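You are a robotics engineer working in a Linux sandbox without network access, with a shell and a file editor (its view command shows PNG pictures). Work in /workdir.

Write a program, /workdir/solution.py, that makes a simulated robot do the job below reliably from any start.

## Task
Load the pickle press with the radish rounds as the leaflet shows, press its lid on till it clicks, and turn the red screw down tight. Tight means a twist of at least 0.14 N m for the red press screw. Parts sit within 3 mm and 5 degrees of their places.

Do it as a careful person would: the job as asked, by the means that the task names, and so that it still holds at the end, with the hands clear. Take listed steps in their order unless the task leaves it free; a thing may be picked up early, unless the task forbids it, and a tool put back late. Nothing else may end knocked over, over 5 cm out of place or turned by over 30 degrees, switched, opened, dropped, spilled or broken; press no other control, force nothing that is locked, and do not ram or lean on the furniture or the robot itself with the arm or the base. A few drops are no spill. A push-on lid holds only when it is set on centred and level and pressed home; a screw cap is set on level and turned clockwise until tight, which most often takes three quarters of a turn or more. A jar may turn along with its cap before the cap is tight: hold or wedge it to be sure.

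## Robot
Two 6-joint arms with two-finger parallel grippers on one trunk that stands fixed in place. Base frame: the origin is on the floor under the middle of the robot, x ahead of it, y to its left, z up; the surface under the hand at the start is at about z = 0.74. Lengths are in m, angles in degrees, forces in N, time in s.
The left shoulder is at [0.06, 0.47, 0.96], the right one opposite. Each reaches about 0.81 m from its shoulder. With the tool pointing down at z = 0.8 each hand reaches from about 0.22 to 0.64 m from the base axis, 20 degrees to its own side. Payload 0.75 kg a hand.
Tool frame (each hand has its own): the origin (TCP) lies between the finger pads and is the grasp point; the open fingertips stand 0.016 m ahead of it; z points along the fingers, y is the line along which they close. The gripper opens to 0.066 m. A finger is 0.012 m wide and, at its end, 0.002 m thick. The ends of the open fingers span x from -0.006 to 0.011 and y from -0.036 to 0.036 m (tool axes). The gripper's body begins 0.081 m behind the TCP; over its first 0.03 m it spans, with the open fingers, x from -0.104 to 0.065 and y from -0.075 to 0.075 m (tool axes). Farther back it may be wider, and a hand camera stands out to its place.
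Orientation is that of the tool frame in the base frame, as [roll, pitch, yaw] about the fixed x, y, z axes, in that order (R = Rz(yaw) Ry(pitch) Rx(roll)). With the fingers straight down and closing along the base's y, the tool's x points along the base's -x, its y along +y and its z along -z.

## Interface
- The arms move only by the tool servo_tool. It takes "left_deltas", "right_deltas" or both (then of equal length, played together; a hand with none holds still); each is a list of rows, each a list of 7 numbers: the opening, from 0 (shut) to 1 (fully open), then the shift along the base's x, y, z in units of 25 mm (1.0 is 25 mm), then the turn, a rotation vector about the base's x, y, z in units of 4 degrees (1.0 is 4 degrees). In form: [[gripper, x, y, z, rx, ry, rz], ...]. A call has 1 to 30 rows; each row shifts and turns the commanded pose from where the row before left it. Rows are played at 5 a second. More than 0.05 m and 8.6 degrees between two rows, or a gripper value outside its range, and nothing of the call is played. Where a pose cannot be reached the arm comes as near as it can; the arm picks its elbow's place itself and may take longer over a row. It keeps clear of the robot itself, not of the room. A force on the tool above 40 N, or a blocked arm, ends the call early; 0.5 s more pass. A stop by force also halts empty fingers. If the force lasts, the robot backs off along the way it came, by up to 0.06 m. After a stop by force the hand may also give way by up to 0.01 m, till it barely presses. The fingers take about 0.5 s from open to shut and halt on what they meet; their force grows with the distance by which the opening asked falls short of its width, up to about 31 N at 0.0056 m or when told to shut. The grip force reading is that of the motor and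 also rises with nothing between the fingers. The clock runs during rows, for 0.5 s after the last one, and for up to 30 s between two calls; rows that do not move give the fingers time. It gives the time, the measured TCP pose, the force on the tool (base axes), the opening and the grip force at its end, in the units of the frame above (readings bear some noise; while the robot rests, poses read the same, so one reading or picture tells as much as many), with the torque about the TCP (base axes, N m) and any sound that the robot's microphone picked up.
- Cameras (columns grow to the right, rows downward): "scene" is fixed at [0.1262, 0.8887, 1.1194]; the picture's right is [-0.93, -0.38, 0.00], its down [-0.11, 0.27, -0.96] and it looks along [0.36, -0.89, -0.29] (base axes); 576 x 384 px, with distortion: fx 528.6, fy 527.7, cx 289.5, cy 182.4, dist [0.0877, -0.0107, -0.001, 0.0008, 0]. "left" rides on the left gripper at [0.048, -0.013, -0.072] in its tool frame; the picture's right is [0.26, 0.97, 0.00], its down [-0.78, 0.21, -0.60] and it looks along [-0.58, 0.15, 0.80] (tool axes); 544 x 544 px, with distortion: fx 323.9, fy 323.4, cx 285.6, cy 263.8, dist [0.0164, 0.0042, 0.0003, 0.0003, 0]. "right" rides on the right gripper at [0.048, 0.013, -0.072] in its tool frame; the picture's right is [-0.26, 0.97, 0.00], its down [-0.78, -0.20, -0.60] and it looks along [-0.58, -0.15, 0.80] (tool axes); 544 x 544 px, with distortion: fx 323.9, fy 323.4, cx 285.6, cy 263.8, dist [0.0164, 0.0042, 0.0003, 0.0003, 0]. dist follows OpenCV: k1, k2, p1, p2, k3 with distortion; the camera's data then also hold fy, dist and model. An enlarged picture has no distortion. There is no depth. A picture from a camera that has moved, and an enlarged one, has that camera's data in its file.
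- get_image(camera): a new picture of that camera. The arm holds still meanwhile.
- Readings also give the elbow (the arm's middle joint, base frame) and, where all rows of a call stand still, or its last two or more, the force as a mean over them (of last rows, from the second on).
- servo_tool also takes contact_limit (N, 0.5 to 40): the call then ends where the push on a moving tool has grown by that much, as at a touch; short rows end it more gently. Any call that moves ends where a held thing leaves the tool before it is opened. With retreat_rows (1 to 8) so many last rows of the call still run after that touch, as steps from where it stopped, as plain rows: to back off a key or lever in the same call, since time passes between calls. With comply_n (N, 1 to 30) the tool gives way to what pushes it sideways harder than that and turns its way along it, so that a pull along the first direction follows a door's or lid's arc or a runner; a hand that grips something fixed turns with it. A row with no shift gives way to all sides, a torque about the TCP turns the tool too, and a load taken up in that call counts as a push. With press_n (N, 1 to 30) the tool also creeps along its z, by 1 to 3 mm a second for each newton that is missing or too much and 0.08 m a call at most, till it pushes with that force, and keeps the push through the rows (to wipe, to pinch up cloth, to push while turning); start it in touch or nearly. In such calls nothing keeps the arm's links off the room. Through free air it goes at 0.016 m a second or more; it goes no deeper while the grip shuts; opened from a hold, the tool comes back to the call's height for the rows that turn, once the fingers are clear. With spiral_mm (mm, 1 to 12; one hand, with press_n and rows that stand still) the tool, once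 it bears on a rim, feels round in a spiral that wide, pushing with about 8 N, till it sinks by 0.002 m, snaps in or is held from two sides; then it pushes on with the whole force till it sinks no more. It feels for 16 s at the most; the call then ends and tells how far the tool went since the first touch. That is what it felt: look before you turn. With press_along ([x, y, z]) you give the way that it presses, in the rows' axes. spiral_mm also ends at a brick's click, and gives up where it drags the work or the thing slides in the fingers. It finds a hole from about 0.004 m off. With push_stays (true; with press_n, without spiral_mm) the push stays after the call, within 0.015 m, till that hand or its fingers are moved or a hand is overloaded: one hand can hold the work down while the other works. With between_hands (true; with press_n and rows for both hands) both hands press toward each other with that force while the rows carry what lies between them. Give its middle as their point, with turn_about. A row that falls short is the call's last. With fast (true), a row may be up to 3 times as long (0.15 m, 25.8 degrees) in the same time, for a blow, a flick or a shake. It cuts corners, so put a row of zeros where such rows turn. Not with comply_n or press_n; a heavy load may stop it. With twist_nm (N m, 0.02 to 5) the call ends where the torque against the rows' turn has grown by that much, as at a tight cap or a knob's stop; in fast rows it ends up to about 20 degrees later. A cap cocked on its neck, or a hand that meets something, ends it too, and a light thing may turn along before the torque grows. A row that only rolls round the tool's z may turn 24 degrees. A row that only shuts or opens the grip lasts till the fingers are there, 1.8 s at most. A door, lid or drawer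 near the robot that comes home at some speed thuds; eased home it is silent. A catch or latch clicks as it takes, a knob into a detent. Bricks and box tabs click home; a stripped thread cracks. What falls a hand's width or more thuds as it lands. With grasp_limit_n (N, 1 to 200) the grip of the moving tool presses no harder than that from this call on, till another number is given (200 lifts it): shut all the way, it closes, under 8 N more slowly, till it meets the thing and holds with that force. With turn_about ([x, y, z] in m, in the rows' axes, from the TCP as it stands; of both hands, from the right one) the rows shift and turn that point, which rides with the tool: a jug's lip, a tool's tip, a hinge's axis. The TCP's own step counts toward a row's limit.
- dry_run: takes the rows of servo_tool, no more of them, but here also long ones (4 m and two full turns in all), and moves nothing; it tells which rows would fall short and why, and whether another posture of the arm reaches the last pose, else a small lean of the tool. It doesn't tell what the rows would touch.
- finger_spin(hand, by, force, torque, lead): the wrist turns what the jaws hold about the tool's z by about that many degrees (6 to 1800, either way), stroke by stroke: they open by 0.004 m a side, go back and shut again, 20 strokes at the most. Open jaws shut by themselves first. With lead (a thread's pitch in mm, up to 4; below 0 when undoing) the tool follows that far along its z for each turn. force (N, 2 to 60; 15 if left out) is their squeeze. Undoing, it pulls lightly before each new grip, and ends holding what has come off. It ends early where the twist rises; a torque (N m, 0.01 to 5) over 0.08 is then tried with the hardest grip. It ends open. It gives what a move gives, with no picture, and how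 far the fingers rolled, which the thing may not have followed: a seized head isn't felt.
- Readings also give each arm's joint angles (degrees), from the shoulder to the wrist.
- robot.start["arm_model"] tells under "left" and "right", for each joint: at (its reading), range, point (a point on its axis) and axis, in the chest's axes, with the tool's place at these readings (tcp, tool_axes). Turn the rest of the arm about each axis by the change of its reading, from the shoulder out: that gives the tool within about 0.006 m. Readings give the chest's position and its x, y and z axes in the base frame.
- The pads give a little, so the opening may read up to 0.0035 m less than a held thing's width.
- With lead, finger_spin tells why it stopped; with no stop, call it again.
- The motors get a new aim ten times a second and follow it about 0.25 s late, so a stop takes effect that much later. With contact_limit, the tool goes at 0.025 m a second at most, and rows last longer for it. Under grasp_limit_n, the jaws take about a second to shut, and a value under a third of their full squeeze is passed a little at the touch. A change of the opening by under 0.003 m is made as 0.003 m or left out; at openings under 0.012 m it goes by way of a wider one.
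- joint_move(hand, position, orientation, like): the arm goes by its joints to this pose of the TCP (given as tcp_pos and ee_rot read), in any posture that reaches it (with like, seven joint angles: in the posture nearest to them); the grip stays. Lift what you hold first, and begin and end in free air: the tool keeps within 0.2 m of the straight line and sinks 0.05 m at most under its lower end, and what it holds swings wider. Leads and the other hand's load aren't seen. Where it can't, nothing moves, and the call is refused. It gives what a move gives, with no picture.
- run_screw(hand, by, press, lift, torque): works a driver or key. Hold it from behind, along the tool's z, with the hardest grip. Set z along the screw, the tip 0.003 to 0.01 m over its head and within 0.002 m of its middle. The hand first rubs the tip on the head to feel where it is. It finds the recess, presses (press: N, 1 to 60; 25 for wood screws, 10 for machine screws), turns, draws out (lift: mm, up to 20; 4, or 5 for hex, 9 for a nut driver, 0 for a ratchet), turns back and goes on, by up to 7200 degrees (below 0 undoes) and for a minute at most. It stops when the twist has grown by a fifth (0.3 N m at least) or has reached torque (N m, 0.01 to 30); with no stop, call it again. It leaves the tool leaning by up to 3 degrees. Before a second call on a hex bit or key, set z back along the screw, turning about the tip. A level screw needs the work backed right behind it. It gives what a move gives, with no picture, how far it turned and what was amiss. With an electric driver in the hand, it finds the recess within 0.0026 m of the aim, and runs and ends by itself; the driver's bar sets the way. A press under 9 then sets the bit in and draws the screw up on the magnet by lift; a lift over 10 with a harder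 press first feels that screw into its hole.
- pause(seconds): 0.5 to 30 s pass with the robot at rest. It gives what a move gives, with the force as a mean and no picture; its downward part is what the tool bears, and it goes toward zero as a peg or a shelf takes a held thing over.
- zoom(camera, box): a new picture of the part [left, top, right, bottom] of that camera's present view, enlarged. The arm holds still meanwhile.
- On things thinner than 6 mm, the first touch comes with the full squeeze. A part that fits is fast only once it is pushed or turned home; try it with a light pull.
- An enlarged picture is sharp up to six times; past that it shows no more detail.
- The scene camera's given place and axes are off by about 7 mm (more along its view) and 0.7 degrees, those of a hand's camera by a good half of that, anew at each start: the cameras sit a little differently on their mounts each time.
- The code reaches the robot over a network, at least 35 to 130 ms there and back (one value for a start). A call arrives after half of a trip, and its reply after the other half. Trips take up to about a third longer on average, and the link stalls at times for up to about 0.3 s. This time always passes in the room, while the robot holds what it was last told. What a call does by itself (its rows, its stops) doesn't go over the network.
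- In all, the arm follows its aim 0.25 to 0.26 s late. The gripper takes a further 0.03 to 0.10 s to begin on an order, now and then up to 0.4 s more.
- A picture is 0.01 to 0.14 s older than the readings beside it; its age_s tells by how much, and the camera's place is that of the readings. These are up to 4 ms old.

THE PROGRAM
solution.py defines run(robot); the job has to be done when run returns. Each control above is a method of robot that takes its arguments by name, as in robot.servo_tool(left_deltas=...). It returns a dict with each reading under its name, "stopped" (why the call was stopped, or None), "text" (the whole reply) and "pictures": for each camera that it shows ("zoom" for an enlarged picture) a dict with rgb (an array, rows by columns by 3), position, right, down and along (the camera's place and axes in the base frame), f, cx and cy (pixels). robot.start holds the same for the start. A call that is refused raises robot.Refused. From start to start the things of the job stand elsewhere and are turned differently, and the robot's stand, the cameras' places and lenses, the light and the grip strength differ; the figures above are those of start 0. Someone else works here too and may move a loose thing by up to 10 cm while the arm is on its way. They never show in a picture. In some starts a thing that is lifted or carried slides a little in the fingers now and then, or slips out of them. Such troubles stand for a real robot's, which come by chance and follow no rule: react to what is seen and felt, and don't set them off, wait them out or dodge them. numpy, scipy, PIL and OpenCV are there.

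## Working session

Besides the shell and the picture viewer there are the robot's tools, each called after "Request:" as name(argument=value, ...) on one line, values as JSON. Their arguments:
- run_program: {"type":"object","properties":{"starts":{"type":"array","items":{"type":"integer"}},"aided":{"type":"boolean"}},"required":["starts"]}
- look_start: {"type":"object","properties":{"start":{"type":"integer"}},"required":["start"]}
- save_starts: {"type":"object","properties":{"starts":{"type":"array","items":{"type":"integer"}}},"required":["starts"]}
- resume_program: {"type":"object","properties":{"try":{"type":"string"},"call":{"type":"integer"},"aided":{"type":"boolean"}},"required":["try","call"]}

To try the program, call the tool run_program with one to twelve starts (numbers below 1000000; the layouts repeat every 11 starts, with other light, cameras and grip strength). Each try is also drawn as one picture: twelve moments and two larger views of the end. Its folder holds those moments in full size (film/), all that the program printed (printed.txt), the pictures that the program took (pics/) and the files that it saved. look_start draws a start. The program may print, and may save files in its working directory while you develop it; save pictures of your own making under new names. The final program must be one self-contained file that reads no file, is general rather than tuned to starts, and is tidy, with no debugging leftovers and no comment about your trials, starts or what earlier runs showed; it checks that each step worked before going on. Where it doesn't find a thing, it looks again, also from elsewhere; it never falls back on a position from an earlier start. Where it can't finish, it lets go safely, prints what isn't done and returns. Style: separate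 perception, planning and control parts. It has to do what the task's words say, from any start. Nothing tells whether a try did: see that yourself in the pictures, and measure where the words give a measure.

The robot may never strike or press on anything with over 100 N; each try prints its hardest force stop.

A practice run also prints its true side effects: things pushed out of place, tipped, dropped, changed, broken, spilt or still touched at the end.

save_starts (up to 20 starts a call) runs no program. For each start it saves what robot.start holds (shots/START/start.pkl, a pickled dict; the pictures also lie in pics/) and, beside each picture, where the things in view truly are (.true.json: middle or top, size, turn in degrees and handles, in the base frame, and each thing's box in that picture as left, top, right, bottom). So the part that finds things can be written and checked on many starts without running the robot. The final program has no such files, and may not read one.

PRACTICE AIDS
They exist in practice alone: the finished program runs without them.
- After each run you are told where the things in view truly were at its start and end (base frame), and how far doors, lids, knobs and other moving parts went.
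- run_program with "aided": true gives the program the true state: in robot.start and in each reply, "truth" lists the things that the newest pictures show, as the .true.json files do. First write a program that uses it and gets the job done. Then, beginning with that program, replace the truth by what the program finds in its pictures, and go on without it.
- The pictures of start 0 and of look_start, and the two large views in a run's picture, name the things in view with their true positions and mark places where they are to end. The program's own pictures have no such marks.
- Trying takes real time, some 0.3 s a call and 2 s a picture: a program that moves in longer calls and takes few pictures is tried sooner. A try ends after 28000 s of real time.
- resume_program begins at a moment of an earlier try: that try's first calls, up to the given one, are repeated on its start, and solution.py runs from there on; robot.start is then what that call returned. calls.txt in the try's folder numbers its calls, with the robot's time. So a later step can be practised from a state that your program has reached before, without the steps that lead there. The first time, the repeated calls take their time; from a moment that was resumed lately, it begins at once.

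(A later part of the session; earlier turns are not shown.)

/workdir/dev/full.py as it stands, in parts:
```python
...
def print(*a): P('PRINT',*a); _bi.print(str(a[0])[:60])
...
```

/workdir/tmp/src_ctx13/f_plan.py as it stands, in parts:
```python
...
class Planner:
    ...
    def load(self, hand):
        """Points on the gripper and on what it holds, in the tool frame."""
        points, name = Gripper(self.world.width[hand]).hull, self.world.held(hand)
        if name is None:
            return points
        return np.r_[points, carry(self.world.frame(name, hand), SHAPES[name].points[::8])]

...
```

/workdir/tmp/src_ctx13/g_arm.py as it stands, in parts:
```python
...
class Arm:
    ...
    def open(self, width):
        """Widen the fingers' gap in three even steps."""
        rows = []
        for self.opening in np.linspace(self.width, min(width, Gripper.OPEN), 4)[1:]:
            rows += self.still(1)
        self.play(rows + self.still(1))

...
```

```bash
cd /workdir && cat src/f_plan.py
```

```text
# ----------------------------------------------------------------------------
# Planning
# ----------------------------------------------------------------------------
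# How a part is taken: the fingertips' lowest height on it and its width there (mm), the
# squeeze (N), the gap that a finger leaves on opening (mm), the hand's tilts on it, and the
# turn after which it fits its place again (degrees).
Grip = collections.namedtuple("Grip", "kind height width force gap tilts symmetry")
GRIPS = {grip.kind: grip for grip in (
    Grip("rack", 15.5, 3.7, 30, 8, range(-40, 41, 5), 180),
    Grip("radish", 11, 39.3, 12, 1.7, range(-60, 61, 5), 10),
    Grip("underside", 11, 39.3, 12, 4, range(-60, 61, 5), 10),
    Grip("plate", 8.5, 27.7, 25, 4, range(-10, 56, 5), 90),
    Grip("lid", 16, 37.9, 30, 4, range(-10, 56, 5), 90),
    Grip("screw", 7.6, 47.7, 25, 6, range(-70, 71, 5), 60),
    Grip("rim", 7.6, 47.7, 25, 6, (*range(-165, -74, 5), *range(75, 166, 5)), 60),
    Grip("shank", -21, 14, 25, 5, (*range(-145, -69, 5), *range(70, 146, 5)), 60),
    Grip("faces", 7.6, 15.25, 25, 5, (*range(-105, -74, 5), *range(75, 106, 5)), 60))}
HEADINGS = np.arange(0, 360, 10)
STOP_COST = 2.5
ARM_ROOM = 0.11
# The ways to take a part: the grip, how far it is askew (degrees), and what that costs.
# Only the first one suits the part's goal; the others bring it to a stop on the way.
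WAYS = {"radish": [("radish", 0, 0), ("underside", 0, 0),
                   *[("radish", skew, abs(skew) / 3) for skew in (8, -8, 15, -15)]],
        "screw": [("screw", 0, 0), ("faces", 0, 0), ("rim", 0, 0), ("shank", 0, 2),
                  ("faces", 12, 2), ("faces", -12, 2),
                  *[(kind, skew, abs(skew) / 5) for skew in (12, -12, 24, -24)
                    for kind in ("screw", "rim")]]}
Transfer = collections.namedtuple("Transfer", "cost hand grip grasp stop")


def grasps_of(grip):
    """The tool's poses in the part's frame, at heading zero and tilted about the closing line."""
    tilts = np.array(grip.tilts) * DEG
    R = ry(np.pi - tilts)
    if grip.kind == "underside":
        return pose(2 * grip.height * MM * UP, ry(np.pi)) @ grasps_of(GRIPS["radish"])
    if grip.kind == "faces":
        R = R @ rz(np.pi / 2)
        return pose(grip.height * MM * UP - R @ (Gripper.TIP + 10 * MM * UP), R)
    if grip.kind in ("screw", "rim", "shank"):
        return pose(grip.height * MM * UP - R @ (Gripper.TIP - 8 * MM * UP), R)
    heights = grip.height + 4 * np.cos(tilts) + 5 * np.abs(np.sin(tilts))
    return pose(heights[:, None] * MM * UP - R @ (Gripper.TIP - 4 * MM * UP), R)


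def headings_of(grip):
    """The cost of each heading: the fingers close on the rack's tall rib, and best on lobes."""
    if grip.kind == "rack":
        return np.where(HEADINGS % 180, np.inf, 0.0)
    return 1.5 * (HEADINGS % 60 != 30) * (grip.kind in ("screw", "rim"))


def heading_of(grasp):
    return np.arctan2(-grasp[0, 1], grasp[1, 1])


def skews_of(name, place, angle):
    """For each heading, the turn in the part's frame that sets a grip askew by that angle.

    On the screw the hand swings round, on a radish round it leans toward one finger.
    """
    if name == "screw":
        return np.tile(KNOB @ pose(rotation=rot(angle * place[2, :3])) @ inverse(KNOB),
                       (len(HEADINGS), 1, 1))
    return (pose(12 * MM * UP, rz(HEADINGS * DEG) @ rx(angle) @ rz(-HEADINGS * DEG))
            @ pose(-12 * MM * UP))


def leanings(kind):
    """How a part may be set down, with the cost of each way.

    A radish round may land on one edge, so that the fingers lean away from the tub's wall.
    Its middle then swings about 3 mm toward the wall as it falls flat.
    """
    leans = np.array([0, 13, -13, 16, -16, 19, -19, 22, -22] if kind == "radish" else [0]) * DEG
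    middles = np.c_[0 * leans, -3 * np.sign(leans), 19 * np.abs(np.sin(leans)) + 12 * np.cos(leans)]
    return pose(middles * MM, rx(leans)) @ pose(-12 * MM * UP), (leans / (14 * DEG)) ** 2


def nearness(gripper, tools, points):
    """How near the gripper comes to any of the points, at each of these poses."""
    if not len(tools):
        return np.zeros(0)
    away = np.linalg.norm((points - tools[:, :3, 3].mean(0))[:, :2], axis=1)
    points = points[away < np.minimum(0.07 + 3 * (points[:, 2] - TABLE), 0.22)]
    return np.concatenate([
        gripper.distance((points - few[:, None, :3, 3]) @ few[:, :3, :3]).min(1, initial=1)
        for few in np.array_split(tools, 1 + len(tools) // 20)])


def path_between(chain, start, end, step=25 * MM, turn=6 * DEG):
    """Joint angles, row by row, that take the tool along a straight line and ease off."""
    first, last = chain.forward(start), chain.forward(end)
    count = max(np.linalg.norm((last - first)[:3, 3]) / step, np.abs(end - start).max() / turn,
                np.linalg.norm(offset(last, first)[3:]) / turn)
    count = int(np.ceil(1.25 * count + 1e-6))
    shares = np.arange(1, count + 1) / count
    path = []
    for share in shares - 0.25 * np.sin(2 * np.pi * shares) / (2 * np.pi):
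        q = start + share * (end - start)
        straight = chain.solve(pose((first + share * (last - first))[:3, 3],
                                    chain.forward(q)[:3, :3]))
        path.append(straight if chain.allows(straight) and np.abs(straight - q).max() < 0.6 else q)
    return path


class Planner:
    """Chooses hands, grasps, viewpoints and routes from what the world knows."""

    def __init__(self, world):
        self.world = world
        self.vacant, self.blocked, self.clutter = [], [], np.zeros((0, 3))

    def obstacles(self, without=None):
        """Points on the parts that are not in a hand."""
        world = self.world
        return np.concatenate([np.zeros((0, 3))] + [
            carry(world.frame(part), SHAPES[part].points[::2]) for part in world.parts()
            if part != without and world.parent[part] not in HANDS])

    def clearance(self, tools, gripper, without):
        """How near the gripper comes to the furniture or a part at each of these poses."""
        on_ledge = gripper.hull @ tools[:, ::2, :3].transpose(0, 2, 1) + tools[:, None, ::2, 3]
        over_tub = inverse(self.world.frame("tub")) @ tools
        hull = gripper.hull @ over_tub[:, :3, :3].transpose(0, 2, 1) + over_tub[:, None, :3, 3]
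        walls = np.maximum(INSIDE - np.abs(hull[..., :2]).max(-1), hull[..., 2] - RIM).min(1)
        walls[np.abs(over_tub[:, :2, 3]).max(1) > INSIDE] = np.inf
        room = np.min([walls, hull[..., 2].min(1) + 2 * MM, (on_ledge - LEDGE).max(2).min(1)], 0)
        edge = np.linspace([LEDGE[0], -0.5, LEDGE[1]], [LEDGE[0], 0.5, LEDGE[1]], 100)
        room[room > 0] = np.minimum(room[room > 0], nearness(
            gripper, tools[room > 0], np.r_[self.obstacles(without), edge]))
        return room

    def strain(self, hand, tools):
        """What it costs the arm to hold these poses; infinite where it can't."""
        chain = self.world.chains[hand]
        q = chain.solve(tools)
        excess = [(32 * DEG + chain.SHIFT - q[..., 2]) / (14 * DEG),
                  (np.abs(q[..., 3]) - 50 * DEG) / (60 * DEG), (40 * DEG - q[..., 4]) / (15 * DEG),
                  (q[..., 4] - 100 * DEG) / (15 * DEG), (np.abs(q[..., 5]) - 70 * DEG) / (70 * DEG),
                  np.arccos(np.clip(-tools[..., 2, 2], -1, 1)) / (35 * DEG)]
        within = chain.allows(q) & (q - self.world.error(hand) < chain.HIGHEST).all(-1)
        return np.where(within, (np.maximum(excess, 0) ** 2).sum(0), np.inf)

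    def cost(self, hand, tools, width, without):
        """The cost of coming down to these poses with the gripper that wide.

        The clutter is known only roughly, so it makes a pose dear but never bars it.
        """
        cost = (self.strain(hand, tools) + self.strain(hand, raised(tools, 0.08))) / 2
        gripper, valid = Gripper(width), np.isfinite(cost)
        room = self.clearance(tools[valid], gripper, without) / MM
        cost[valid] += np.where(room > 1.5, np.maximum(9 - room, 0) ** 2 / 9, np.inf)
        valid = np.isfinite(cost)
        room = nearness(gripper, tools[valid], self.clutter) / MM
        cost[valid] += np.maximum(8 - room, 0) ** 2 / 5
        return cost

    def taking(self, name, grip, place):
        """The cost of gripping the part at that place: by hand, tilt and heading.

        Grips like those that have failed before cost more.
        """
        allowed = np.isfinite(headings_of(grip))
        tools = (place @ pose(rotation=rz(HEADINGS * DEG)))[allowed] @ grasps_of(grip)[:, None]
        cost = np.full((len(HANDS), len(grip.tilts), len(HEADINGS)), np.inf)
        tried = sum((np.abs(tools - T)[..., :3, 3].max(-1) < 20 * MM)
                    & (np.abs(tools - T).max((-2, -1)) < 0.5) for T in self.blocked)
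        cost[..., allowed] = [self.cost(hand, tools, (grip.width + 14) * MM, name) + 6 * tried
                              for hand in HANDS]
        return cost + headings_of(grip)

    def setting(self, hand, name, grip, goal, grasps, headings):
        """The cost of setting it down at the goal, by grasp and heading, and the tool's poses."""
        leans, extra = leanings(grip.kind)
        tools = goal @ pose(rotation=rz(headings))[:, None] @ leans @ grasps[:, None, None]
        cost = self.cost(hand, tools, (grip.width + 2 * grip.gap) * MM, name) + extra
        best = cost.argmin(-1)[..., None, None, None]
        return cost.min(-1), np.take_along_axis(tools, best, 2)[:, :, 0]

    def arriving(self, name, goal):
        """The cost of setting the part down at its goal: by hand, tilt and heading."""
        grip = GRIPS[kind_of(name)]
        return np.array([self.setting(hand, name, grip, goal, grasps_of(grip), HEADINGS * DEG)[0]
                         for hand in HANDS])

    def stops(self, name):
        """The poses in which a part can be put down on the way: where others have been taken."""
        places = [place for place in self.vacant if np.linalg.norm(
            self.obstacles(name)[:, :2] - place, axis=1).min(initial=1) > 45 * MM]
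        places = places or self.vacant
        if name == "screw":
            return [T for place in places for T, _ in resting_poses(name, place, 0.0)]
        stops = [pose([*place, TABLE], rz(yaw_of(self.world.frame("tub")))) for place in places]
        if name in RADISHES and self.world.upset(name):
            stops += [T for place in places for T, _ in resting_poses("upset radish", place, 0.0)
                      if T[2, 2] > -0.5]
        return stops

    def transfer(self, name, arriving, straight=True):
        """The first leg of the part's best way to its goal, straight or by a stop."""
        def leg(grip, skews, first, second, stop=None):
            period = grip.symmetry // 10
            second = second.reshape(*second.shape[:2], -1, period).min(2)
            total = first + np.tile(second, len(HEADINGS) // period)
            hand, tilt, heading = np.unravel_index(total.argmin(), total.shape)
            grasp = pose(rotation=rz(HEADINGS[heading] * DEG)) @ grasps_of(grip)[tilt]
            return Transfer(total.min(), HANDS[hand], grip, skews[heading] @ grasp, stop)

        @functools.lru_cache(None)
        def at_stop(index, grip):
            return self.taking(name, grip, stops[index])

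        place, last, stops = self.world.frame(name), GRIPS[kind_of(name)], self.stops(name)
        best = Transfer(np.inf, HANDS[0], last, np.eye(4), None)
        for kind, skew, extra in WAYS.get(last.kind, [(last.kind, 0, 0)]):
            grip, skews = GRIPS[kind], skews_of(name, place, skew * DEG)
            if STOP_COST + extra > best.cost:
                continue
            taking = self.taking(name, grip, place @ skews) + extra
            if straight and grip is last and not skew:
                best = leg(grip, skews, taking, arriving)
            for index, stop in enumerate(stops if STOP_COST + taking.min() < best.cost else []):
                rest = STOP_COST + min(leg(last, skews, at_stop(index, last), arriving).cost, 20)
                rest += 0.7 * (name == "screw" and stop[2, 2] < 0.1)
                if rest + taking.min() < best.cost:
                    best = min(best, leg(grip, skews, taking + rest, at_stop(index, grip), stop),
                               key=lambda way: way.cost)
        return best

    def early_transfer(self):
        """The screw's way to a stop, if the lid on the tub would make its way much harder."""
        world, lid = self.world, self.world.value["lid"]
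        world.value["lid"] = raised(world.frame("tub"), LEVELS["lid"])
        arriving = self.arriving("screw", raised(world.frame("tub"), LEVELS["screw"]))
        later = self.transfer("screw", arriving)
        world.value["lid"] = lid
        now = self.transfer("screw", arriving, straight=False)
        return now if now.cost + 1.5 < later.cost else None

    def seat(self, hand, name, grip, goal):
        """The cost and the part's pose at the goal, for the way it really sits in the hand."""
        grasp = self.world.frame(hand, name)
        heading = heading_of(grasp)
        cost, tools = self.setting(hand, name, grip, goal,
                                   (pose(rotation=rz(-heading)) @ grasp)[None],
                                   heading + np.arange(0, 360, grip.symmetry) * DEG)
        return cost.min(), tools[0, cost.argmin()] @ inverse(grasp)

    def rest(self, hand, name, grip, stop):
        """The pose in which to put the held part down: at that stop, unless it sits badly."""
        options = [] if stop is None else [self.seat(hand, name, grip, stop)]
        if not options or options[0][0] > 7:
            for T in self.stops(name):
                cost, seat = self.seat(hand, name, grip, T)
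                options.append((cost + 2 + 5 * (T[2, 2] < -0.5), seat))
        return min(options, key=lambda option: option[0])[1]

    def next_round(self, rounds, goals):
        """Share the goals out among the rounds, and tell the hardest pair, which goes first."""
        arriving = [self.arriving(rounds[0], goal) for goal in goals]
        costs = np.minimum([[self.transfer(name, a).cost for a in arriving] for name in rounds], 99)
        rows = range(len(rounds))
        best = min(itertools.permutations(rows), key=lambda order: costs[rows, order].sum())
        index = int(costs[rows, best].argmax())
        return index, best[index]

    def knob_grasp(self, hand):
        """The grip from above on two of the knob's lobes that leaves the wrist a long stroke."""
        screw = self.world.frame("screw")
        middle = carry(screw, 11 * MM * UP)
        bearing, roll = self.world.chains[hand].bearing(middle), -130 * DEG
        heading = heading_of(inverse(screw) @ tool_pose(middle, bearing, 0.0, roll))
        return tool_pose(middle, bearing, 0.0, roll + wrap(heading - 30 * DEG, 60 * DEG))

    def turning_hand(self):
        """The hand that stands best upright over the screw."""
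        costs = {hand: self.strain(hand, self.knob_grasp(hand) @ pose(rotation=rz(130 * DEG)))
                 for hand in HANDS}
        return min(costs, key=costs.get) if np.isfinite(min(costs.values())) else None

    def pointing(self, point, width, without):
        """The hand and the pose that best put the fingertips on a point."""
        options = []
        for hand in HANDS:
            chain = self.world.chains[hand]
            tilts = [(0, 0), *circle(7 * DEG, 8), *circle(14 * DEG, 8), *circle(21 * DEG, 8)]
            tools = np.array([
                pose(point, rot([*tilt, 0])) @ tool_pose((0, 0, 0), chain.bearing(point), 0, roll)
                for tilt in tilts for roll in np.arange(-90, 91, 15) * DEG]) @ pose(-Gripper.TIP)
            cost = (self.cost(hand, tools, width, without) + 0.01 * np.abs(chain.solve(tools)[:, 5])
                    + (tools[:, 2, 1] / 0.07) ** 2)
            options.append((cost.min(), hand, tools[cost.argmin()]))
        cost, hand, tool = min(options, key=lambda option: option[0])
        if not np.isfinite(cost):
            raise Unfinished(f"no hand can press on the {without}")
        return hand, tool

    def viewpoint(self, hand, point, distance, slant, swing=0.0):
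        """A pose from which the camera sees the point between the open fingers."""
        eye = self.world.value[camera_of(hand)][:3, 3]
        sight = unit([14 * MM, 0, 0] - eye)
        bearing = self.world.chains[hand].bearing(point) + swing
        tilts = slant - np.arccos(sight[2]) + np.arange(0, 50, 5) * DEG
        R = rz(bearing) @ ry(np.pi - tilts)
        tools = pose(point - R @ (eye + distance * sight), R)
        return tools[(self.strain(hand, tools) + 0.15 * np.arange(len(tools))).argmin()]

    def load(self, hand):
        """Points on the gripper and on what it holds, in the tool frame."""
        points, name = Gripper(self.world.width[hand]).hull, self.world.held(hand)
        if name is None:
            return points
        return np.r_[points, carry(self.world.frame(name, hand), SHAPES[name].points[::8])]

    def route(self, hand, start, target):
        """Joint angles that go up, over all that stands in the way, and down to the target."""
        chain, load, obstacles = self.world.chains[hand], self.load(hand), self.obstacles()
        first, end = chain.forward(start), chain.solve(target)
        swept = np.concatenate([carry(chain.forward(q), load)
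                                for q in [start] + path_between(chain, start, end)])
        below = swept[:, 2] - np.repeat([first[2, 3]] + [
            chain.forward(q)[2, 3] for q in path_between(chain, start, end)], len(load))
        near = cKDTree(swept[:, :2]).query(obstacles[:, :2])[0] < 0.04
        level = obstacles[near, 2].max(initial=TABLE + 0.066) + 0.016 - below.min()
        corners = [start] + [chain.solve(raised(T, level - T[2, 3]))
                             for T in (first, target) if T[2, 3] < level] + [end]
        return [q for a, b in zip(corners, corners[1:]) for q in path_between(chain, a, b)] or [end]

    def gap(self, hand, path):
        """How near the path takes this arm to the other one."""
        def skeleton(side, q):
            T = self.world.chains[side].forward(q)
            return np.r_[carry(T, self.load(side)), self.world.chains[side].forearm(q)]

        far = other(hand)
        tree = cKDTree(skeleton(far, self.world.angles[far] + self.world.error(far)))
        return min(tree.query(skeleton(hand, q))[0].min() for q in path)

    def lookout(self, hand, point):
        """A viewpoint on the other hand's work that leaves it room."""
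        posts = np.array([self.viewpoint(hand, point, distance, 48 * DEG, swing * DEG)
                          for distance in (0.37, 0.45) for swing in (0, 25, -25, 50, -50)])
        gaps = np.array([self.gap(hand, [q]) for q in self.world.chains[hand].solve(posts)])
        return posts[(self.strain(hand, posts) + 0.7 * np.arange(len(posts))
                      + (np.maximum(ARM_ROOM - gaps, 0) / 0.015) ** 2).argmin()]


def funnel(seat, tub, bearing, tilt, against):
    """Poses that take a square part into the tub's mouth, its near corner first.

    The low corner goes in well clear of the walls and is then drawn against
    them, so that they line the part up before it is levelled.
    """
    corners = oblong(1, 1) @ tub[:3, :2].T
    ahead = corners[(corners @ rz(bearing)[:, 0]).argmax()]
    rim = tub[2, 3] + RIM

    def at(shift, height, share):
        return pose(np.r_[seat[:2, 3], rim + height] + shift * ahead,
                    rot(share * tilt * unit(np.cross(ahead, UP))) @ seat[:3, :3])

    dip, aside = 75 * MM * np.sin(tilt), 3 * MM
    return [at(aside, dip + 8 * MM, 1), at(aside, 1.5 * MM, 1), at(against, 1.5 * MM, 1),
            at(against, -0.6 * dip, 0.5), at(against / 3, -1.2 * dip, 0), raised(seat, -0.5 * MM)]
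```

```bash
cd /workdir && cat src/g_arm.py; cat dev/st.py dev/res.sh dev/full.py dev/chaos.py
```

```text
# ----------------------------------------------------------------------------
# Control, part 1: an arm with soft joints
# ----------------------------------------------------------------------------
class Arm:
    """Drives one arm so that its true joints follow a path.

    The joints droop under the arm's weight, and friction holds each until the
    command leads it by a dead band. So the command is kept ahead by both, and is
    taken back to the band's middle after a move, where the joints don't creep.
    A small Kalman filter learns where the robot's own command lies (six values),
    how it wanders (three) and how wide the bands are (six).
    """
    ROW = np.array([25 * MM] * 3 + [4 * DEG] * 3)
    DROOP = np.array([0, 1.37, 1.05, 6.0, 5.5, 0]) * DEG
    LOADED_BANDS = np.array([0, 0.68, 0, 0, 0, 0]) * DEG
    SCATTER = np.array([0.06, 0.09, 0.13, 0.12, 0.14, 0.16]) * DEG
    WANDER = 0.7 * MM
    LINK_WEIGHT = 5.0
    ROLL_STIFFNESS = 13.0

    def __init__(self, robot, world, hand):
        self.robot, self.world, self.hand = robot, world, hand
        self.chain = world.chains[hand]
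        self.bands, self.wander = np.array([0.28, 0.13, 0.47, 0.11, 0.1, 0.3]) * DEG, np.zeros(3)
        self.covariance = np.diag(np.r_[np.zeros(6), np.full(3, self.WANDER),
                                        np.full(6, 0.08 * DEG)] ** 2)
        self.read(robot.start)
        self.opening, self.gripped, self.heard = self.width, 0.0, None
        self.idling = [0.15]
        self.lose_command()

    def read(self, reply):
        self.reply = reply
        self.width = self.world.width[self.hand] = reply[f"{self.hand}_width"]
        self.world.moved(self.hand, self.chain.solve(stated_pose(reply, self.hand)))

    @property
    def readings(self):
        return self.world.angles[self.hand]

    @property
    def angles(self):
        """The joints' true angles, as far as they are known."""
        return self.readings + self.world.error(self.hand)

    @property
    def pose(self):
        return self.world.frame(self.hand)

    @property
    def torque(self):
        """The wrist's torque as read, clockwise from above."""
        return self.reply[f"{self.hand}_wrist_torque"][2]

    @property
    def twist(self):
        """The torque beyond the wrist's friction, which is what it reads when idling."""
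        return self.torque - np.median(self.idling)

    @property
    def squeeze(self):
        return self.reply[f"{self.hand}_grip_force"]

    def command_for(self, q, ways=0):
        """The command that rests the readings at q after the joints went those ways (-1 to 1)."""
        torques = self.chain.torques(q)
        if self.push:
            torques = torques + self.push / self.LINK_WEIGHT * self.chain.slopes(q)[2]
        return q - self.DROOP * torques + ways * (self.bands + self.LOADED_BANDS * np.abs(torques))

    def lose_command(self):
        """The robot has set its own command; guess it, and learn it anew from the next moves."""
        self.push = 0.0
        self.command = self.command_for(self.readings)
        self.covariance[:6], self.covariance[:, :6] = 0, 0
        self.covariance[:6, :6] = np.diag(sigmas(4, 0.5) ** 2)

    def shift_command(self, step):
        self.command = self.chain.solve(nudged(self.chain.forward(self.command), step))

    def fade(self, distance):
        """The farther the tool goes, the less of the command's wander is left."""
        kept = np.exp(-distance / (40 * MM))
        self.shift_command(np.r_[(kept - 1) * self.wander, np.zeros(3)])
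        self.wander = kept * self.wander
        self.covariance[6:9] *= kept
        self.covariance[:, 6:9] *= kept
        self.covariance[6:9, 6:9] += (1 - kept ** 2) * self.WANDER ** 2 * np.eye(3)

    def learn(self, start, goal, ways):
        """Joints that slid in free air, or failed to, show the command's place and their band."""
        slid = np.maximum((self.readings - start) * ways, (goal - self.readings) * ways) > 0.3 * DEG
        joints = np.linalg.inv(self.chain.slopes(goal))
        slopes = np.c_[joints, joints[:, :3], -np.diag(ways)][slid]
        expected = slopes @ self.covariance @ slopes.T + np.diag(self.SCATTER[slid] ** 2)
        gain = self.covariance @ slopes.T @ np.linalg.inv(expected)
        limit = 3 * np.sqrt(np.diag(expected))
        step = gain @ np.clip((self.readings - goal)[slid], -limit, limit)
        self.covariance -= gain @ slopes @ self.covariance
        self.shift_command(step[:6] + np.r_[step[6:9], np.zeros(3)])
        self.wander, self.bands = self.wander + step[6:9], self.bands + step[9:]

    def rows_to(self, command):
        """The rows that take the command there; a single one, unless it would be too long."""
        size = offset(self.chain.forward(command), self.chain.forward(self.command)) / self.ROW
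        count = 1 + int(np.linalg.norm(size.reshape(2, 3), axis=1).max() / 1.9)
        self.command = command
        return [[min(self.opening / Gripper.OPEN, 1.0), *(size / count).tolist()]] * count

    def still(self, count):
        return self.rows_to(self.command) * count

    def play(self, rows, **options):
        """Play rows; tell why the robot stopped short, if it did."""
        for first in range(0, len(rows), 30):
            self.read(self.robot.servo_tool(
                **{f"{self.hand}_deltas": rows[first:first + 30]}, **options))
            self.heard = self.heard or self.reply.get("heard")
            stopped = self.reply["stopped"] or next(
                (remark for remark in self.reply if "out of reach" in remark), None)
            if stopped:
                if self.world.held(self.hand):
                    self.read(self.robot.pause(seconds=1.5))
                self.lose_command()
                self.check_load()
                return stopped
        self.check_load()
        return None

    def check_load(self):
        name = self.world.held(self.hand)
        if name and self.width < 0.65 * self.gripped:
            self.world.attach(name, None)
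            raise Setback(f"the {name} slipped out of the fingers")

    def follow(self, path, free=True, **options):
        """Follow a path of true joint angles, through free air or into touch."""
        path = np.array(path) - self.world.error(self.hand)
        rows, start, ways = [], self.readings, np.zeros(6)
        self.fade(np.linalg.norm(offset(self.chain.forward(path[-1]),
                                        self.chain.forward(start))[:3]))
        goal = turned = start
        for q in path:
            going = np.abs(q - goal) > np.where(np.sign(q - goal) == ways, 0, 0.12 * DEG)
            turned = np.where(going & (np.sign(q - goal) != ways), goal, turned)
            ways, goal = np.where(going, np.sign(q - goal), ways), np.where(going, q, goal)
            rows += self.rows_to(self.command_for(goal, ways))
        stopped = self.play(rows + self.still(2) + self.rows_to(self.command_for(goal)), **options)
        if free and stopped:
            raise Setback(f"the {self.hand} arm was stopped: {stopped}")
        if free:
            self.learn(turned, goal, ways)
        return stopped

    def glide(self, *poses, step=6 * MM, **options):
        """Go slowly along straight lines through the poses."""
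        corners = [self.angles] + [self.chain.solve(T) for T in poses]
        return self.follow([q for a, b in zip(corners, corners[1:])
                            for q in path_between(self.chain, a, b, step, 2.5 * DEG)], **options)

    def reached(self, target, slack):
        """Whether the hand has come down to the target."""
        return offset(self.pose, target)[2] < slack

    def settle(self, target, across=1.1 * MM, upright=1.4 * MM, closing=np.inf):
        """Go to the target, and try again while the miss is too large; more will do as tries go by.

        The limits are for the level miss, the upright one and that along the fingers' closing line.
        """
        for leeway in 1 + np.linspace(0, 1, 12) ** 2:
            miss = offset(self.pose, target)[:3] / leeway
            if (np.linalg.norm(miss[:2]) < across and abs(miss[2]) < upright
                    and abs(miss @ target[:3, 1]) < closing):
                break
            self.glide(target)

    def bear_down(self, target, force):
        """Push straight down with that force on what the tool touches at the target."""
        q, rows = self.chain.solve(target) - self.world.error(self.hand), []
        steps = 2 + int(abs(force - self.push) / 4)
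        for self.push in np.linspace(self.push, force, steps)[1:]:
            rows += self.rows_to(self.command_for(q))
        return self.play(rows + self.still(3))

    def open(self, width):
        """Widen the fingers' gap in three even steps."""
        rows = []
        for self.opening in np.linspace(self.width, min(width, Gripper.OPEN), 4)[1:]:
            rows += self.still(1)
        self.play(rows + self.still(1))

    def shut(self, force):
        self.opening = 0.0
        self.play(self.still(3), grasp_limit_n=force)
        self.gripped = self.width

    def roll(self, angle, step, **options):
        """Turn the wrist alone, so far a row; a positive angle is clockwise from above."""
        count = int(np.ceil(abs(angle) / step))
        stopped = self.play([row for _ in range(count) for row in self.rows_to(
            self.command + np.r_[np.zeros(5), angle / count])] + self.still(2), **options)
        if options:
            self.covariance[:3, :3] += (0.7 * MM) ** 2 * np.eye(3)
        return stopped
exec(open('/workdir/dev/lib.py').read())
def state(run,mark):
    st=pickle.loads(pickle.load(open(run+'/marks.pkl','rb'))[mark])
    def make(c,d): o=c.__new__(c); vars(o).update(d); return o
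    w=make(World,st['world']); w.chains={h:make(Chain,{'shoulder':p}) for h,p in st['shoulders'].items()}
    return w,make(Planner,dict(st['planner'],world=w))
#!/bin/bash
# usage: res.sh run_folder mark first_step_index
cd /workdir; (cat dev/full.py; echo "experiment=lambda R:resume(R,$3)") > tmp/e.py; python3 dev/mk.py tmp/e.py "$1" "$2"
import builtins as _bi
def print(*a): P('PRINT',*a); _bi.print(str(a[0])[:60])
def _wrap(cls,name,after=None,before=None):
    f=getattr(cls,name)
    def g(self,*a,**k):
        if before: before(self,*a,**k)
        r=f(self,*a,**k)
        if after: after(self,r,*a,**k)
        return r
    setattr(cls,name,g)
def _n(): return f'[{_R[0].n}]'
_wrap(Worker,'take',before=lambda s,n,t:P(_n(),'TAKE',n,'%.1f'%t.cost,t.hand,t.grip.kind,'head',round(heading_of(t.grasp)/DEG),'vert',round(np.arccos(-(s.world.frame(n)@t.grasp)[2,2])/DEG),'stop' if t.stop is not None else ''),
      after=lambda s,r,n,t:P(_n(),'  took',s.arms[t.hand].width,U(s.world.frame(t.hand,n),t.grasp)))
for _m in('relocate','relocate_tub','drag','put_down','survey','let_go'): _wrap(Worker if hasattr(Worker,_m) else Job,_m,before=lambda s,*a,_m=_m:P(_n(),_m.upper(),*[x for x in a if isinstance(x,str)][:1]))
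_wrap(Arm,'reached',after=lambda arm,r,t,sl:P(_n(),'  follows',r,U(arm.pose,t)))
_wrap(Job,'rests',after=lambda s,r,n,seat,*a:P(_n(),'  rests',r,U(s.world.frame(n,'tub'),seat)))
_wrap(Worker,'inspect',after=lambda s,r,h,names:P(_n(),'  inspect',r,[U(s.world.frame(n,'tub')) for n in names]))
_wrap(Arm,'roll',after=lambda s,r,a,st,**k:k and P(_n(),'  roll',round(a/DEG),round(s.angles[5]/DEG),r,s.reply[s.hand+'_wrist_torque'][2],s.reply[s.hand+'_force'],'z %.1f'%(s.world.frame('screw','tub')[2,3]/MM),'tub',U(s.world.frame('tub'))[[0,1,5]]))
_wrap(Arm,'bear_down',after=lambda s,r,t,f:f and P(_n(),'  bear',f,r,s.reply[s.hand+'_force'],U(s.pose,t)[:3]))
_wrap(Job,'stroke',after=lambda s,r,arm,lean,far:P(_n(),'  stroke',np.round(lean/MM,1),round(r,2),round(arm.angles[5]/DEG),arm.twist))
_wrap(Arm,'roll',after=lambda s,r,a,st,**k:st<2*DEG and P('      step %.1f %.2f'%(s.angles[5]/DEG,s.twist)))
_wrap(Job,'repeat',before=lambda s,step,n,*a:_R[0].mark(s,f'{step.__name__} {n}'))
_st={}
def _rel(s,hand,name,grip,parent):
    if 'radish' in name and parent: w=s.world; _st[name]=(w.frame(name,'tub'),w.frame(hand,'tub'),hand)
def _ins(s,r,hand,names):
    n=names[0]
    if n in _st:
        T,H,hand=_st.pop(n); F=s.world.frame(n,'tub'); rack=s.world.frame('rack','tub')[:2,3]; q=np.sign(F[:2,3])*0.028+rack/2
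        lean=tilt_of(T); d=unit(T[:2,2]); u=unit(H[:2,1]); u*=np.sign(u@d); v=unit(H[:2,0]-u*(u@H[:2,0])); mid=carry(T,[0,0,0.012])
        low=carry(T,ring(circle(19.2),0)*MM)[:,2].min()-LEVELS['radish']
        P('RAD',hand,' '.join('%.1f'%x for x in [lean/DEG,np.arcsin(d@v)/DEG,np.arcsin(H[:2,2]@v)/DEG,low/MM,*[a@b/MM for a in(mid[:2]-q,F[:2,3]-q) for b in(u,v)],np.sign(v@q),np.linalg.norm(rack)/MM]),r[n])
_wrap(Worker,'release',before=_rel); _wrap(Worker,'inspect',after=_ins)
def resume(R,first):
    Worker.losses=collections.Counter()
    job=R.restore(Job,BLOB); [vars(a).setdefault('idling',[0.15]) for a in job.arms.values()]; steps=job.steps()[first:]
    try:
        for t,f in steps: f()
    finally: P('END',R.n)
    job.let_go()
    for h in HANDS: job.park(h)
def experiment(R):
    try: real_run(R)
    finally: P('END',R.n)
_wrap(Worker,'look',after=lambda s,r,*a,**k:_R[0].log[-1].update(est={n:(s.world.frame(n),s.world.parent[n]) for n in s.world.parts()},seen=r))
_wrap(Job,'seize_knob',after=lambda s,r,h,w:P(_n(),'  SEIZE wanted',np.round(w/MM,1),'got',np.round(r/MM,1),'line',np.round(s.arms[h].pose[:2,1],2)))
_wrap(View,'fingers',after=lambda s,r:P(_n(),'FINGERS',s.hand,'%.2f %.2f'%(r.share,r.clarity),U(r.T,s.world.frame(s.hand,s.camera))))

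_lk=Job.leave_knob
def _leave(s,h):
    look=s.look
    def l(*a,**k):
        r=look(*a,**k); P(_n(),'  LEAVE',r,np.round((s.world.frame('screw',h)@KNOB)[:3,3]/MM,1)); return r
    s.look=l
    try: _lk(s,h)
    finally: del s.look
Job.leave_knob=_leave
import os as _os
_rng=np.random.default_rng(int.from_bytes(_os.urandom(4),'little'))
_todo={'rack','plate','lid','screw',*[RADISHES[k] for k in _rng.permutation(4)[:2]]}
if 'DROPS' in globals(): _todo=set(DROPS)
_play=Arm.play
def _chaos(self,rows,**o):
    name=self.world.held(self.hand)
    if name in _todo and 13<len(rows) and not o and self.pose[2,3]>0.78 and np.abs(np.sum(rows,0)[1:3]).max()>2:
        _todo.discard(name); k=int(_rng.integers(2,min(len(rows)-4,24))); w=min(self.width/Gripper.OPEN+0.12,1)
        rows=rows[:k]+[[w,*r[1:]] for r in rows[k:k+2]]+[[w]+[0]*6]*2+[[0]*7]*2
        self.read(self.robot.servo_tool(**{f'{self.hand}_deltas':rows})); self.read(self.robot.pause(seconds=1.5))
        P(_n(),'CHAOS drop',name,'at',U(self.world.frame(name,'tub'))[:3])
        self.lose_command(); self.check_load()
    return _play(self,rows,**o)
Arm.play=_chaos
_NAMES={'tub':'pickle press tub','rack':'drain rack','plate':'pressure plate','lid':'pickle press lid','radish':'radish round','screw':'red press screw'}
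def _truth(s,name):
    tr=[e for e in _R[0].log if 'truth' in e]
    return [(t['centre'],t['yaw'],t['tilt']) for t in tr[-1]['truth'] if t['name']==_NAMES[kind_of(name)] and t['centre']] if tr else None
_wrap(Worker,'relocate',after=lambda s,r,n:P(_n(),'  found',n,np.round(carry(s.world.frame(n),SHAPES[n].points.mean(0)),3),'tilt',round(tilt_of(s.world.frame(n))/DEG),'true',sorted(_truth(s,n) or [],key=lambda t:np.linalg.norm(t[0]-s.world.frame(n)[:3,3]))[:1]))
```

```bash
cd /workdir && cat src/0_head.py src/a_geometry.py; sed -n 1,60p src/b_models.py; cat dev/moves.py
```

```text
"""Load the pickle press, press its lid on and turn the red screw down tight.

The order is the leaflet's: drain rack, four radish rounds, pressure plate,
lid, screw. The file has four parts:

  models      the shapes of the parts, of the gripper and of the arms
  perception  shapes are fitted to the edges in the hand cameras' pictures; a
              Kalman filter turns the fits into the poses of the parts and
              into the errors of the arms' readings
  planning    grasps, viewpoints and paths that are in reach and in free air
  control     the arms' soft joints, and the steps of the job with their checks

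Lengths are in metres and angles in radians; poses are 4 x 4 matrices.
"""
import collections
import functools
import itertools

import cv2
import numpy as np
from scipy import ndimage
from scipy.spatial import cKDTree
from scipy.spatial.transform import Rotation


class Setback(Exception):
    """A step went wrong in a way that another try may mend."""


class Unfinished(Exception):
    """The job can't go on."""


# ----------------------------------------------------------------------------
# Models, part 1: rigid poses and shapes
# ----------------------------------------------------------------------------
MM = 1e-3
DEG = np.pi / 180
UP = np.array([0.0, 0.0, 1.0])


def unit(v):
    v = np.asarray(v, float)
    return v / np.maximum(np.linalg.norm(v, axis=-1, keepdims=True), 1e-12)


def rot(vector):
    """Rotation matrix of a rotation vector (radians)."""
    return cv2.Rodrigues(np.array(vector, float))[0]


def rotvec(matrix):
    return Rotation.from_matrix(matrix).as_rotvec()


def axis_turn(axis, angle):
    """Rotation about a coordinate axis; an array of angles gives a stack."""
    i, j = (axis + 1) % 3, (axis + 2) % 3
    R = np.zeros(np.shape(angle) + (3, 3))
    R[..., axis, axis] = 1
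    R[..., i, i] = R[..., j, j] = np.cos(angle)
    R[..., j, i], R[..., i, j] = np.sin(angle), -np.sin(angle)
    return R


rx, ry, rz = (functools.partial(axis_turn, axis) for axis in range(3))


def pose(position=(0, 0, 0), rotation=np.eye(3)):
    T = np.zeros(np.broadcast_shapes(np.shape(position)[:-1], rotation.shape[:-2]) + (4, 4))
    T[..., :3, :3], T[..., :3, 3], T[..., 3, 3] = rotation, position, 1
    return T


def inverse(T):
    return pose(-T[:3, :3].T @ T[:3, 3], T[:3, :3].T)


def carry(T, points):
    return np.asarray(points) @ T[:3, :3].T + T[:3, 3]


def nudged(T, step):
    """Pose shifted by step[:3] and turned about its own origin by step[3:]."""
    return pose(T[:3, 3] + step[:3], rot(step[3:6]) @ T[:3, :3])


def raised(T, height):
    return pose(T[..., :3, 3] + height * UP, T[..., :3, :3])


def shifted(T, sideways):
    return pose(T[:3, 3] + [*sideways, 0], T[:3, :3])


def offset(T, start):
    """The step for which nudged(start, step) is T."""
    return np.r_[T[:3, 3] - start[:3, 3], rotvec(T[:3, :3] @ start[:3, :3].T)]


def sigmas(shift, turn):
    """Six standard deviations from millimetres and degrees, each one number or three."""
    return np.r_[np.broadcast_to(shift, 3) * MM, np.broadcast_to(turn, 3) * DEG]


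def wrap(angle, period=2 * np.pi):
    return (angle + period / 2) % period - period / 2


def yaw_of(T):
    return np.arctan2(T[1, 0] - T[0, 1], T[0, 0] + T[1, 1])


def tilt_of(T):
    return np.arccos(np.clip(T[2, 2], -1, 1))


def circle(radius, count=36):
    a = np.arange(count) * 2 * np.pi / count
    return (radius * np.array([np.cos(a), np.sin(a)])).T


def rounded(half_x, half_y, radius):
    """Outline of a rectangle with round corners, anticlockwise."""
    arc = np.linspace(0, np.pi / 2, 5)
    return np.concatenate([
        np.c_[sx * (half_x - radius) + radius * np.cos(arc + k * np.pi / 2),
              sy * (half_y - radius) + radius * np.sin(arc + k * np.pi / 2)]
        for k, (sx, sy) in enumerate([(1, 1), (-1, 1), (-1, -1), (1, -1)])])


def oblong(half_x, half_y):
    return np.array([[1, 1], [-1, 1], [-1, -1], [1, -1]]) * [half_x, half_y]


def ring(outline, z):
    return np.c_[outline, np.full(len(outline), z)]


class Shape:
    """A part as the cameras see it: faces that hide, and points on its edges.

    It is built in millimetres. Each edge point has a tangent, the normals of
    the two faces that meet there, a colour and a kind.
    """
    SOLID, PRINTED = range(2)

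    def __init__(self):
        self.triangles = np.zeros((0, 3, 3))
        self.dots = np.zeros((0, 3))
        self._rows = []

    def _edge(self, a, b, first, second, colour, kind):
        count = int(np.ceil(np.linalg.norm(b - a) / 2.6))
        for s in (np.arange(count) + 0.5) / count:
            self._rows.append(((a + s * (b - a)) * MM, unit(b - a), first, second, colour, kind))

    def loft(self, rings, colour, closed=True, shows=True, faint=None):
        """A solid through equal-sized anticlockwise rings, from the bottom up.

        The ring with the number faint makes no edge in a picture.
        """
        rings = np.array(rings, float)
        after = np.roll(rings, -1, axis=1)
        sides = unit(np.cross(after[1:] - rings[:-1], rings[1:] - after[:-1]))
        normals = [np.tile(-UP, (rings.shape[1], 1)), *sides, np.tile(UP, (rings.shape[1], 1))]
        for level in range(len(rings) if shows else 0):
            for k in range(rings.shape[1]):
                if level != faint:
                    self._edge(rings[level, k], after[level, k], normals[level][k],
                               normals[level + 1][k], colour, self.SOLID)
                if level < len(sides):
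                    self._edge(rings[level, k], rings[level + 1, k], sides[level][k],
                               sides[level][k - 1], colour, self.SOLID)
        faces = [np.stack([rings[:-1], after[:-1], after[1:]], 2).reshape(-1, 3, 3),
                 np.stack([rings[:-1], after[1:], rings[1:]], 2).reshape(-1, 3, 3)]
        for end in (0, -1) if closed else ():
            middle = np.tile(rings[end].mean(0), (rings.shape[1], 1))
            faces.append(np.stack([rings[end], after[end], middle], 1))
        self.triangles = np.concatenate([self.triangles] + [f * MM for f in faces])
        return self

    def prism(self, outline, bottom, top, colour, **options):
        return self.loft([ring(outline, bottom), ring(outline, top)], colour, **options)

    def line(self, outline, z, colour):
        """A closed line on a level face, with that colour on its left."""
        points = ring(outline, z)
        for a, b in zip(points, np.roll(points, -1, axis=0)):
            self._edge(a, b, UP, UP, colour, self.PRINTED)
        return self

    def done(self):
        (self.points, self.tangents, self.first, self.second,
         self.colours, self.kinds) = map(np.array, zip(*self._rows))
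        return self
# ----------------------------------------------------------------------------
# Models, part 2: the parts, the gripper and the arms
# ----------------------------------------------------------------------------
TABLE = 0.74
# The front and the top of the ledge that the arms stand on, with the room that they keep from it.
LEDGE = np.array([0.172, 0.858])
HANDS = ("left", "right")
RADISHES = tuple(f"radish {k}" for k in range(1, 5))

# The press as the leaflet shows it: heights over the tub's foot, and the rounds' places.
RIM, INSIDE = 66 * MM, 54 * MM
LEVELS = {"rack": 3.8 * MM, "radish": 10.5 * MM, "plate": 32 * MM, "lid": 59.3 * MM,
          "screw": 106.5 * MM}
QUARTERS = oblong(28 * MM, 28 * MM)
# The height of the tight screw over the lid's foot, and its thread.
SCREW_HOME, PITCH = 37.1 * MM, 1.8 * MM
KNOB = pose(7.6 * MM * UP)


def part_shapes():
    """The parts, each with its origin under its middle; the screw's is under its knob."""
    outer, inner = rounded(58.1, 58.1, 8.2), rounded(54.1, 54.1, 5.2)
    tub = (Shape().prism(outer, 2.7, 66, "clear", closed=False)
           .loft([ring(outer, 66), ring(inner, 66)], "clear", closed=False, shows=False)
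           .line(inner, 66, "any").done())
    rack = (Shape().prism(rounded(53, 53, 2), 6.2, 7, "white")
            .prism(oblong(48.9, 1.85), 7, 25, "white")
            .prism(oblong(1.85, 48.9), 7, 14.3, "white").done())
    rack.dots = np.array([[x, y, 7] for x, y in itertools.product(
        (-40, -25, -10, 10, 25, 40), repeat=2)]) * MM
    radish = (Shape().loft([ring(circle(r), z) for r, z in
                            ((19.2, 2), (19.65, 7), (19.65, 18), (19.35, 22))], "green",
                           faint=3)
              .line(circle(17.8), 22, "white").line(circle(14.4), 22, "pink").done())
    plate = (Shape().prism(rounded(52.7, 52.7, 2), 4.2, 5.7, "yellow")
             .prism(circle(13.85), 5.7, 22, "yellow").done())
    lid = (Shape().prism(oblong(58.05, 58.05), 9, 11.9, "teal")
           .prism(oblong(53.6, 53.6), 0, 9, "teal", shows=False)
           .prism(circle(18.95), 11.9, 34, "teal").line(circle(7.35), 34, "any").done())
    turn = np.arange(48) * 2 * np.pi / 48
    star = circle(20.7 + 3 * np.cos(6 * turn) + 0.14 * np.cos(12 * turn), 48)
    screw = (Shape().prism(star, 0, 15.25, "red")
             .loft([ring(circle(r, 24), z) for r, z in ((4.55, -40.5), (7, -36), (7, 0))], "white")
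             .done())
    return {"tub": tub, "rack": rack, "plate": plate, "lid": lid, "screw": screw,
            **{name: radish for name in RADISHES}}


SHAPES = part_shapes()


def kind_of(name):
    return name.split()[0]


def other(hand):
    return HANDS[hand == "left"]


def camera_of(hand):
exec(open('/workdir/dev/lib.py').read())
import re,glob
for run in sorted(sum([glob.glob(a) for a in sys.argv[1:]],[])):
    log=pickle.load(open(run+'/log.pkl','rb')); last={}; prev=None; out=open(run+'/out.txt').read()
    for e in log:
        if 'truth' not in e: continue
        if e['name']=='servo_tool' and 'grasp_limit_n' in e['args']: pass
        by=collections.defaultdict(list)
        for t in e['truth']:
            if t.get('centre'): by[t['name']].append(t)
        for n,ts in by.items():
            old=last.get(n,[])
            for t in ts:
                c=np.array(t['centre'])
                if old and e['n']>17 and len(ts)==len(old):
                    o=min(old,key=lambda o:np.linalg.norm(np.array(o['centre'])-c)) if len(ts)==1 else None
                    if o is None:
                        gone=[o for o in old if min(np.linalg.norm(np.array(o['centre'])-x['centre']) for x in ts)>0.012]
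                        if len(gone)!=1 or min(np.linalg.norm(np.array(o['centre'])-c) for o in old)<0.012: continue
                        o=gone[0]
                    d=c-o['centre']
                    if 0.012<np.linalg.norm(d)<0.11 and abs(d[2])<0.009 and c[2]<0.775 and e['name']=='servo_tool' and min(e['left_width'],e['right_width'])>0.015 and e['left_grip_force']<6 and e['right_grip_force']<6: print(run[5:],e['n'],n,o['centre'],np.round(d*1000),'yaw',o['yaw'],t['yaw'],'tilt',t['tilt'])
            last[n]=ts
```

```bash
cd /workdir && python3 - <<'E'
import json,glob,numpy as np
for s in range(11):
    th={}
    for f in glob.glob(f'shots/{s}/pics/*.true.json'):
        d=json.load(open(f))
        d=d['things'] if isinstance(d,dict) and 'things' in d else d
        for t in d:
            if t.get('centre'): th[(t['name'],tuple(np.round(t['centre'],2)))]=t['centre']
    out=[]
    for (n,_),c in th.items():
        r=min(np.hypot(c[0]-0.06,c[1]-y) for y in(0.47,-0.47))
        if any(k in n for k in('radish','rack','plate','lid','screw','tub')): out.append('%s %.2f(%.2f,%.2f)'%(n.split()[-1][:4],r,c[0],c[1]))
    print(s,'; '.join(o for o in sorted(out) if float(o.split()[1][:4])>0.6))
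E
```

```text
0 roun 0.67(0.58,-0.05); roun 0.68(0.58,0.02)
1 hold 0.68(0.56,0.02); scre 0.66(0.61,-0.10)
2 roun 0.62(0.61,-0.18); scre 0.66(0.61,-0.10)
3 hold 0.61(0.56,0.12); roun 0.61(0.61,0.20); roun 0.63(0.53,-0.06); scre 0.70(0.64,0.07)
4 lid 0.63(0.59,0.12); roun 0.65(0.61,-0.12); scre 0.62(0.62,-0.21)
5 hold 0.68(0.56,0.02); roun 0.61(0.58,-0.16); roun 0.63(0.56,-0.09); scre 0.67(0.56,-0.03)
6 hold 0.68(0.56,0.02); roun 0.62(0.61,-0.17); roun 0.69(0.61,-0.05)
7 lid 0.61(0.50,0.05); lid 0.62(0.67,-0.36); roun 0.67(0.68,-0.22); scre 0.67(0.65,-0.14)
8 hold 0.61(0.56,0.12); roun 0.62(0.55,-0.09); roun 0.65(0.63,0.17); scre 0.69(0.63,0.08)
9 roun 0.65(0.63,0.15); roun 0.68(0.60,0.05); scre 0.62(0.51,0.03)
10 roun 0.65(0.55,-0.04); roun 0.68(0.61,0.08)
```

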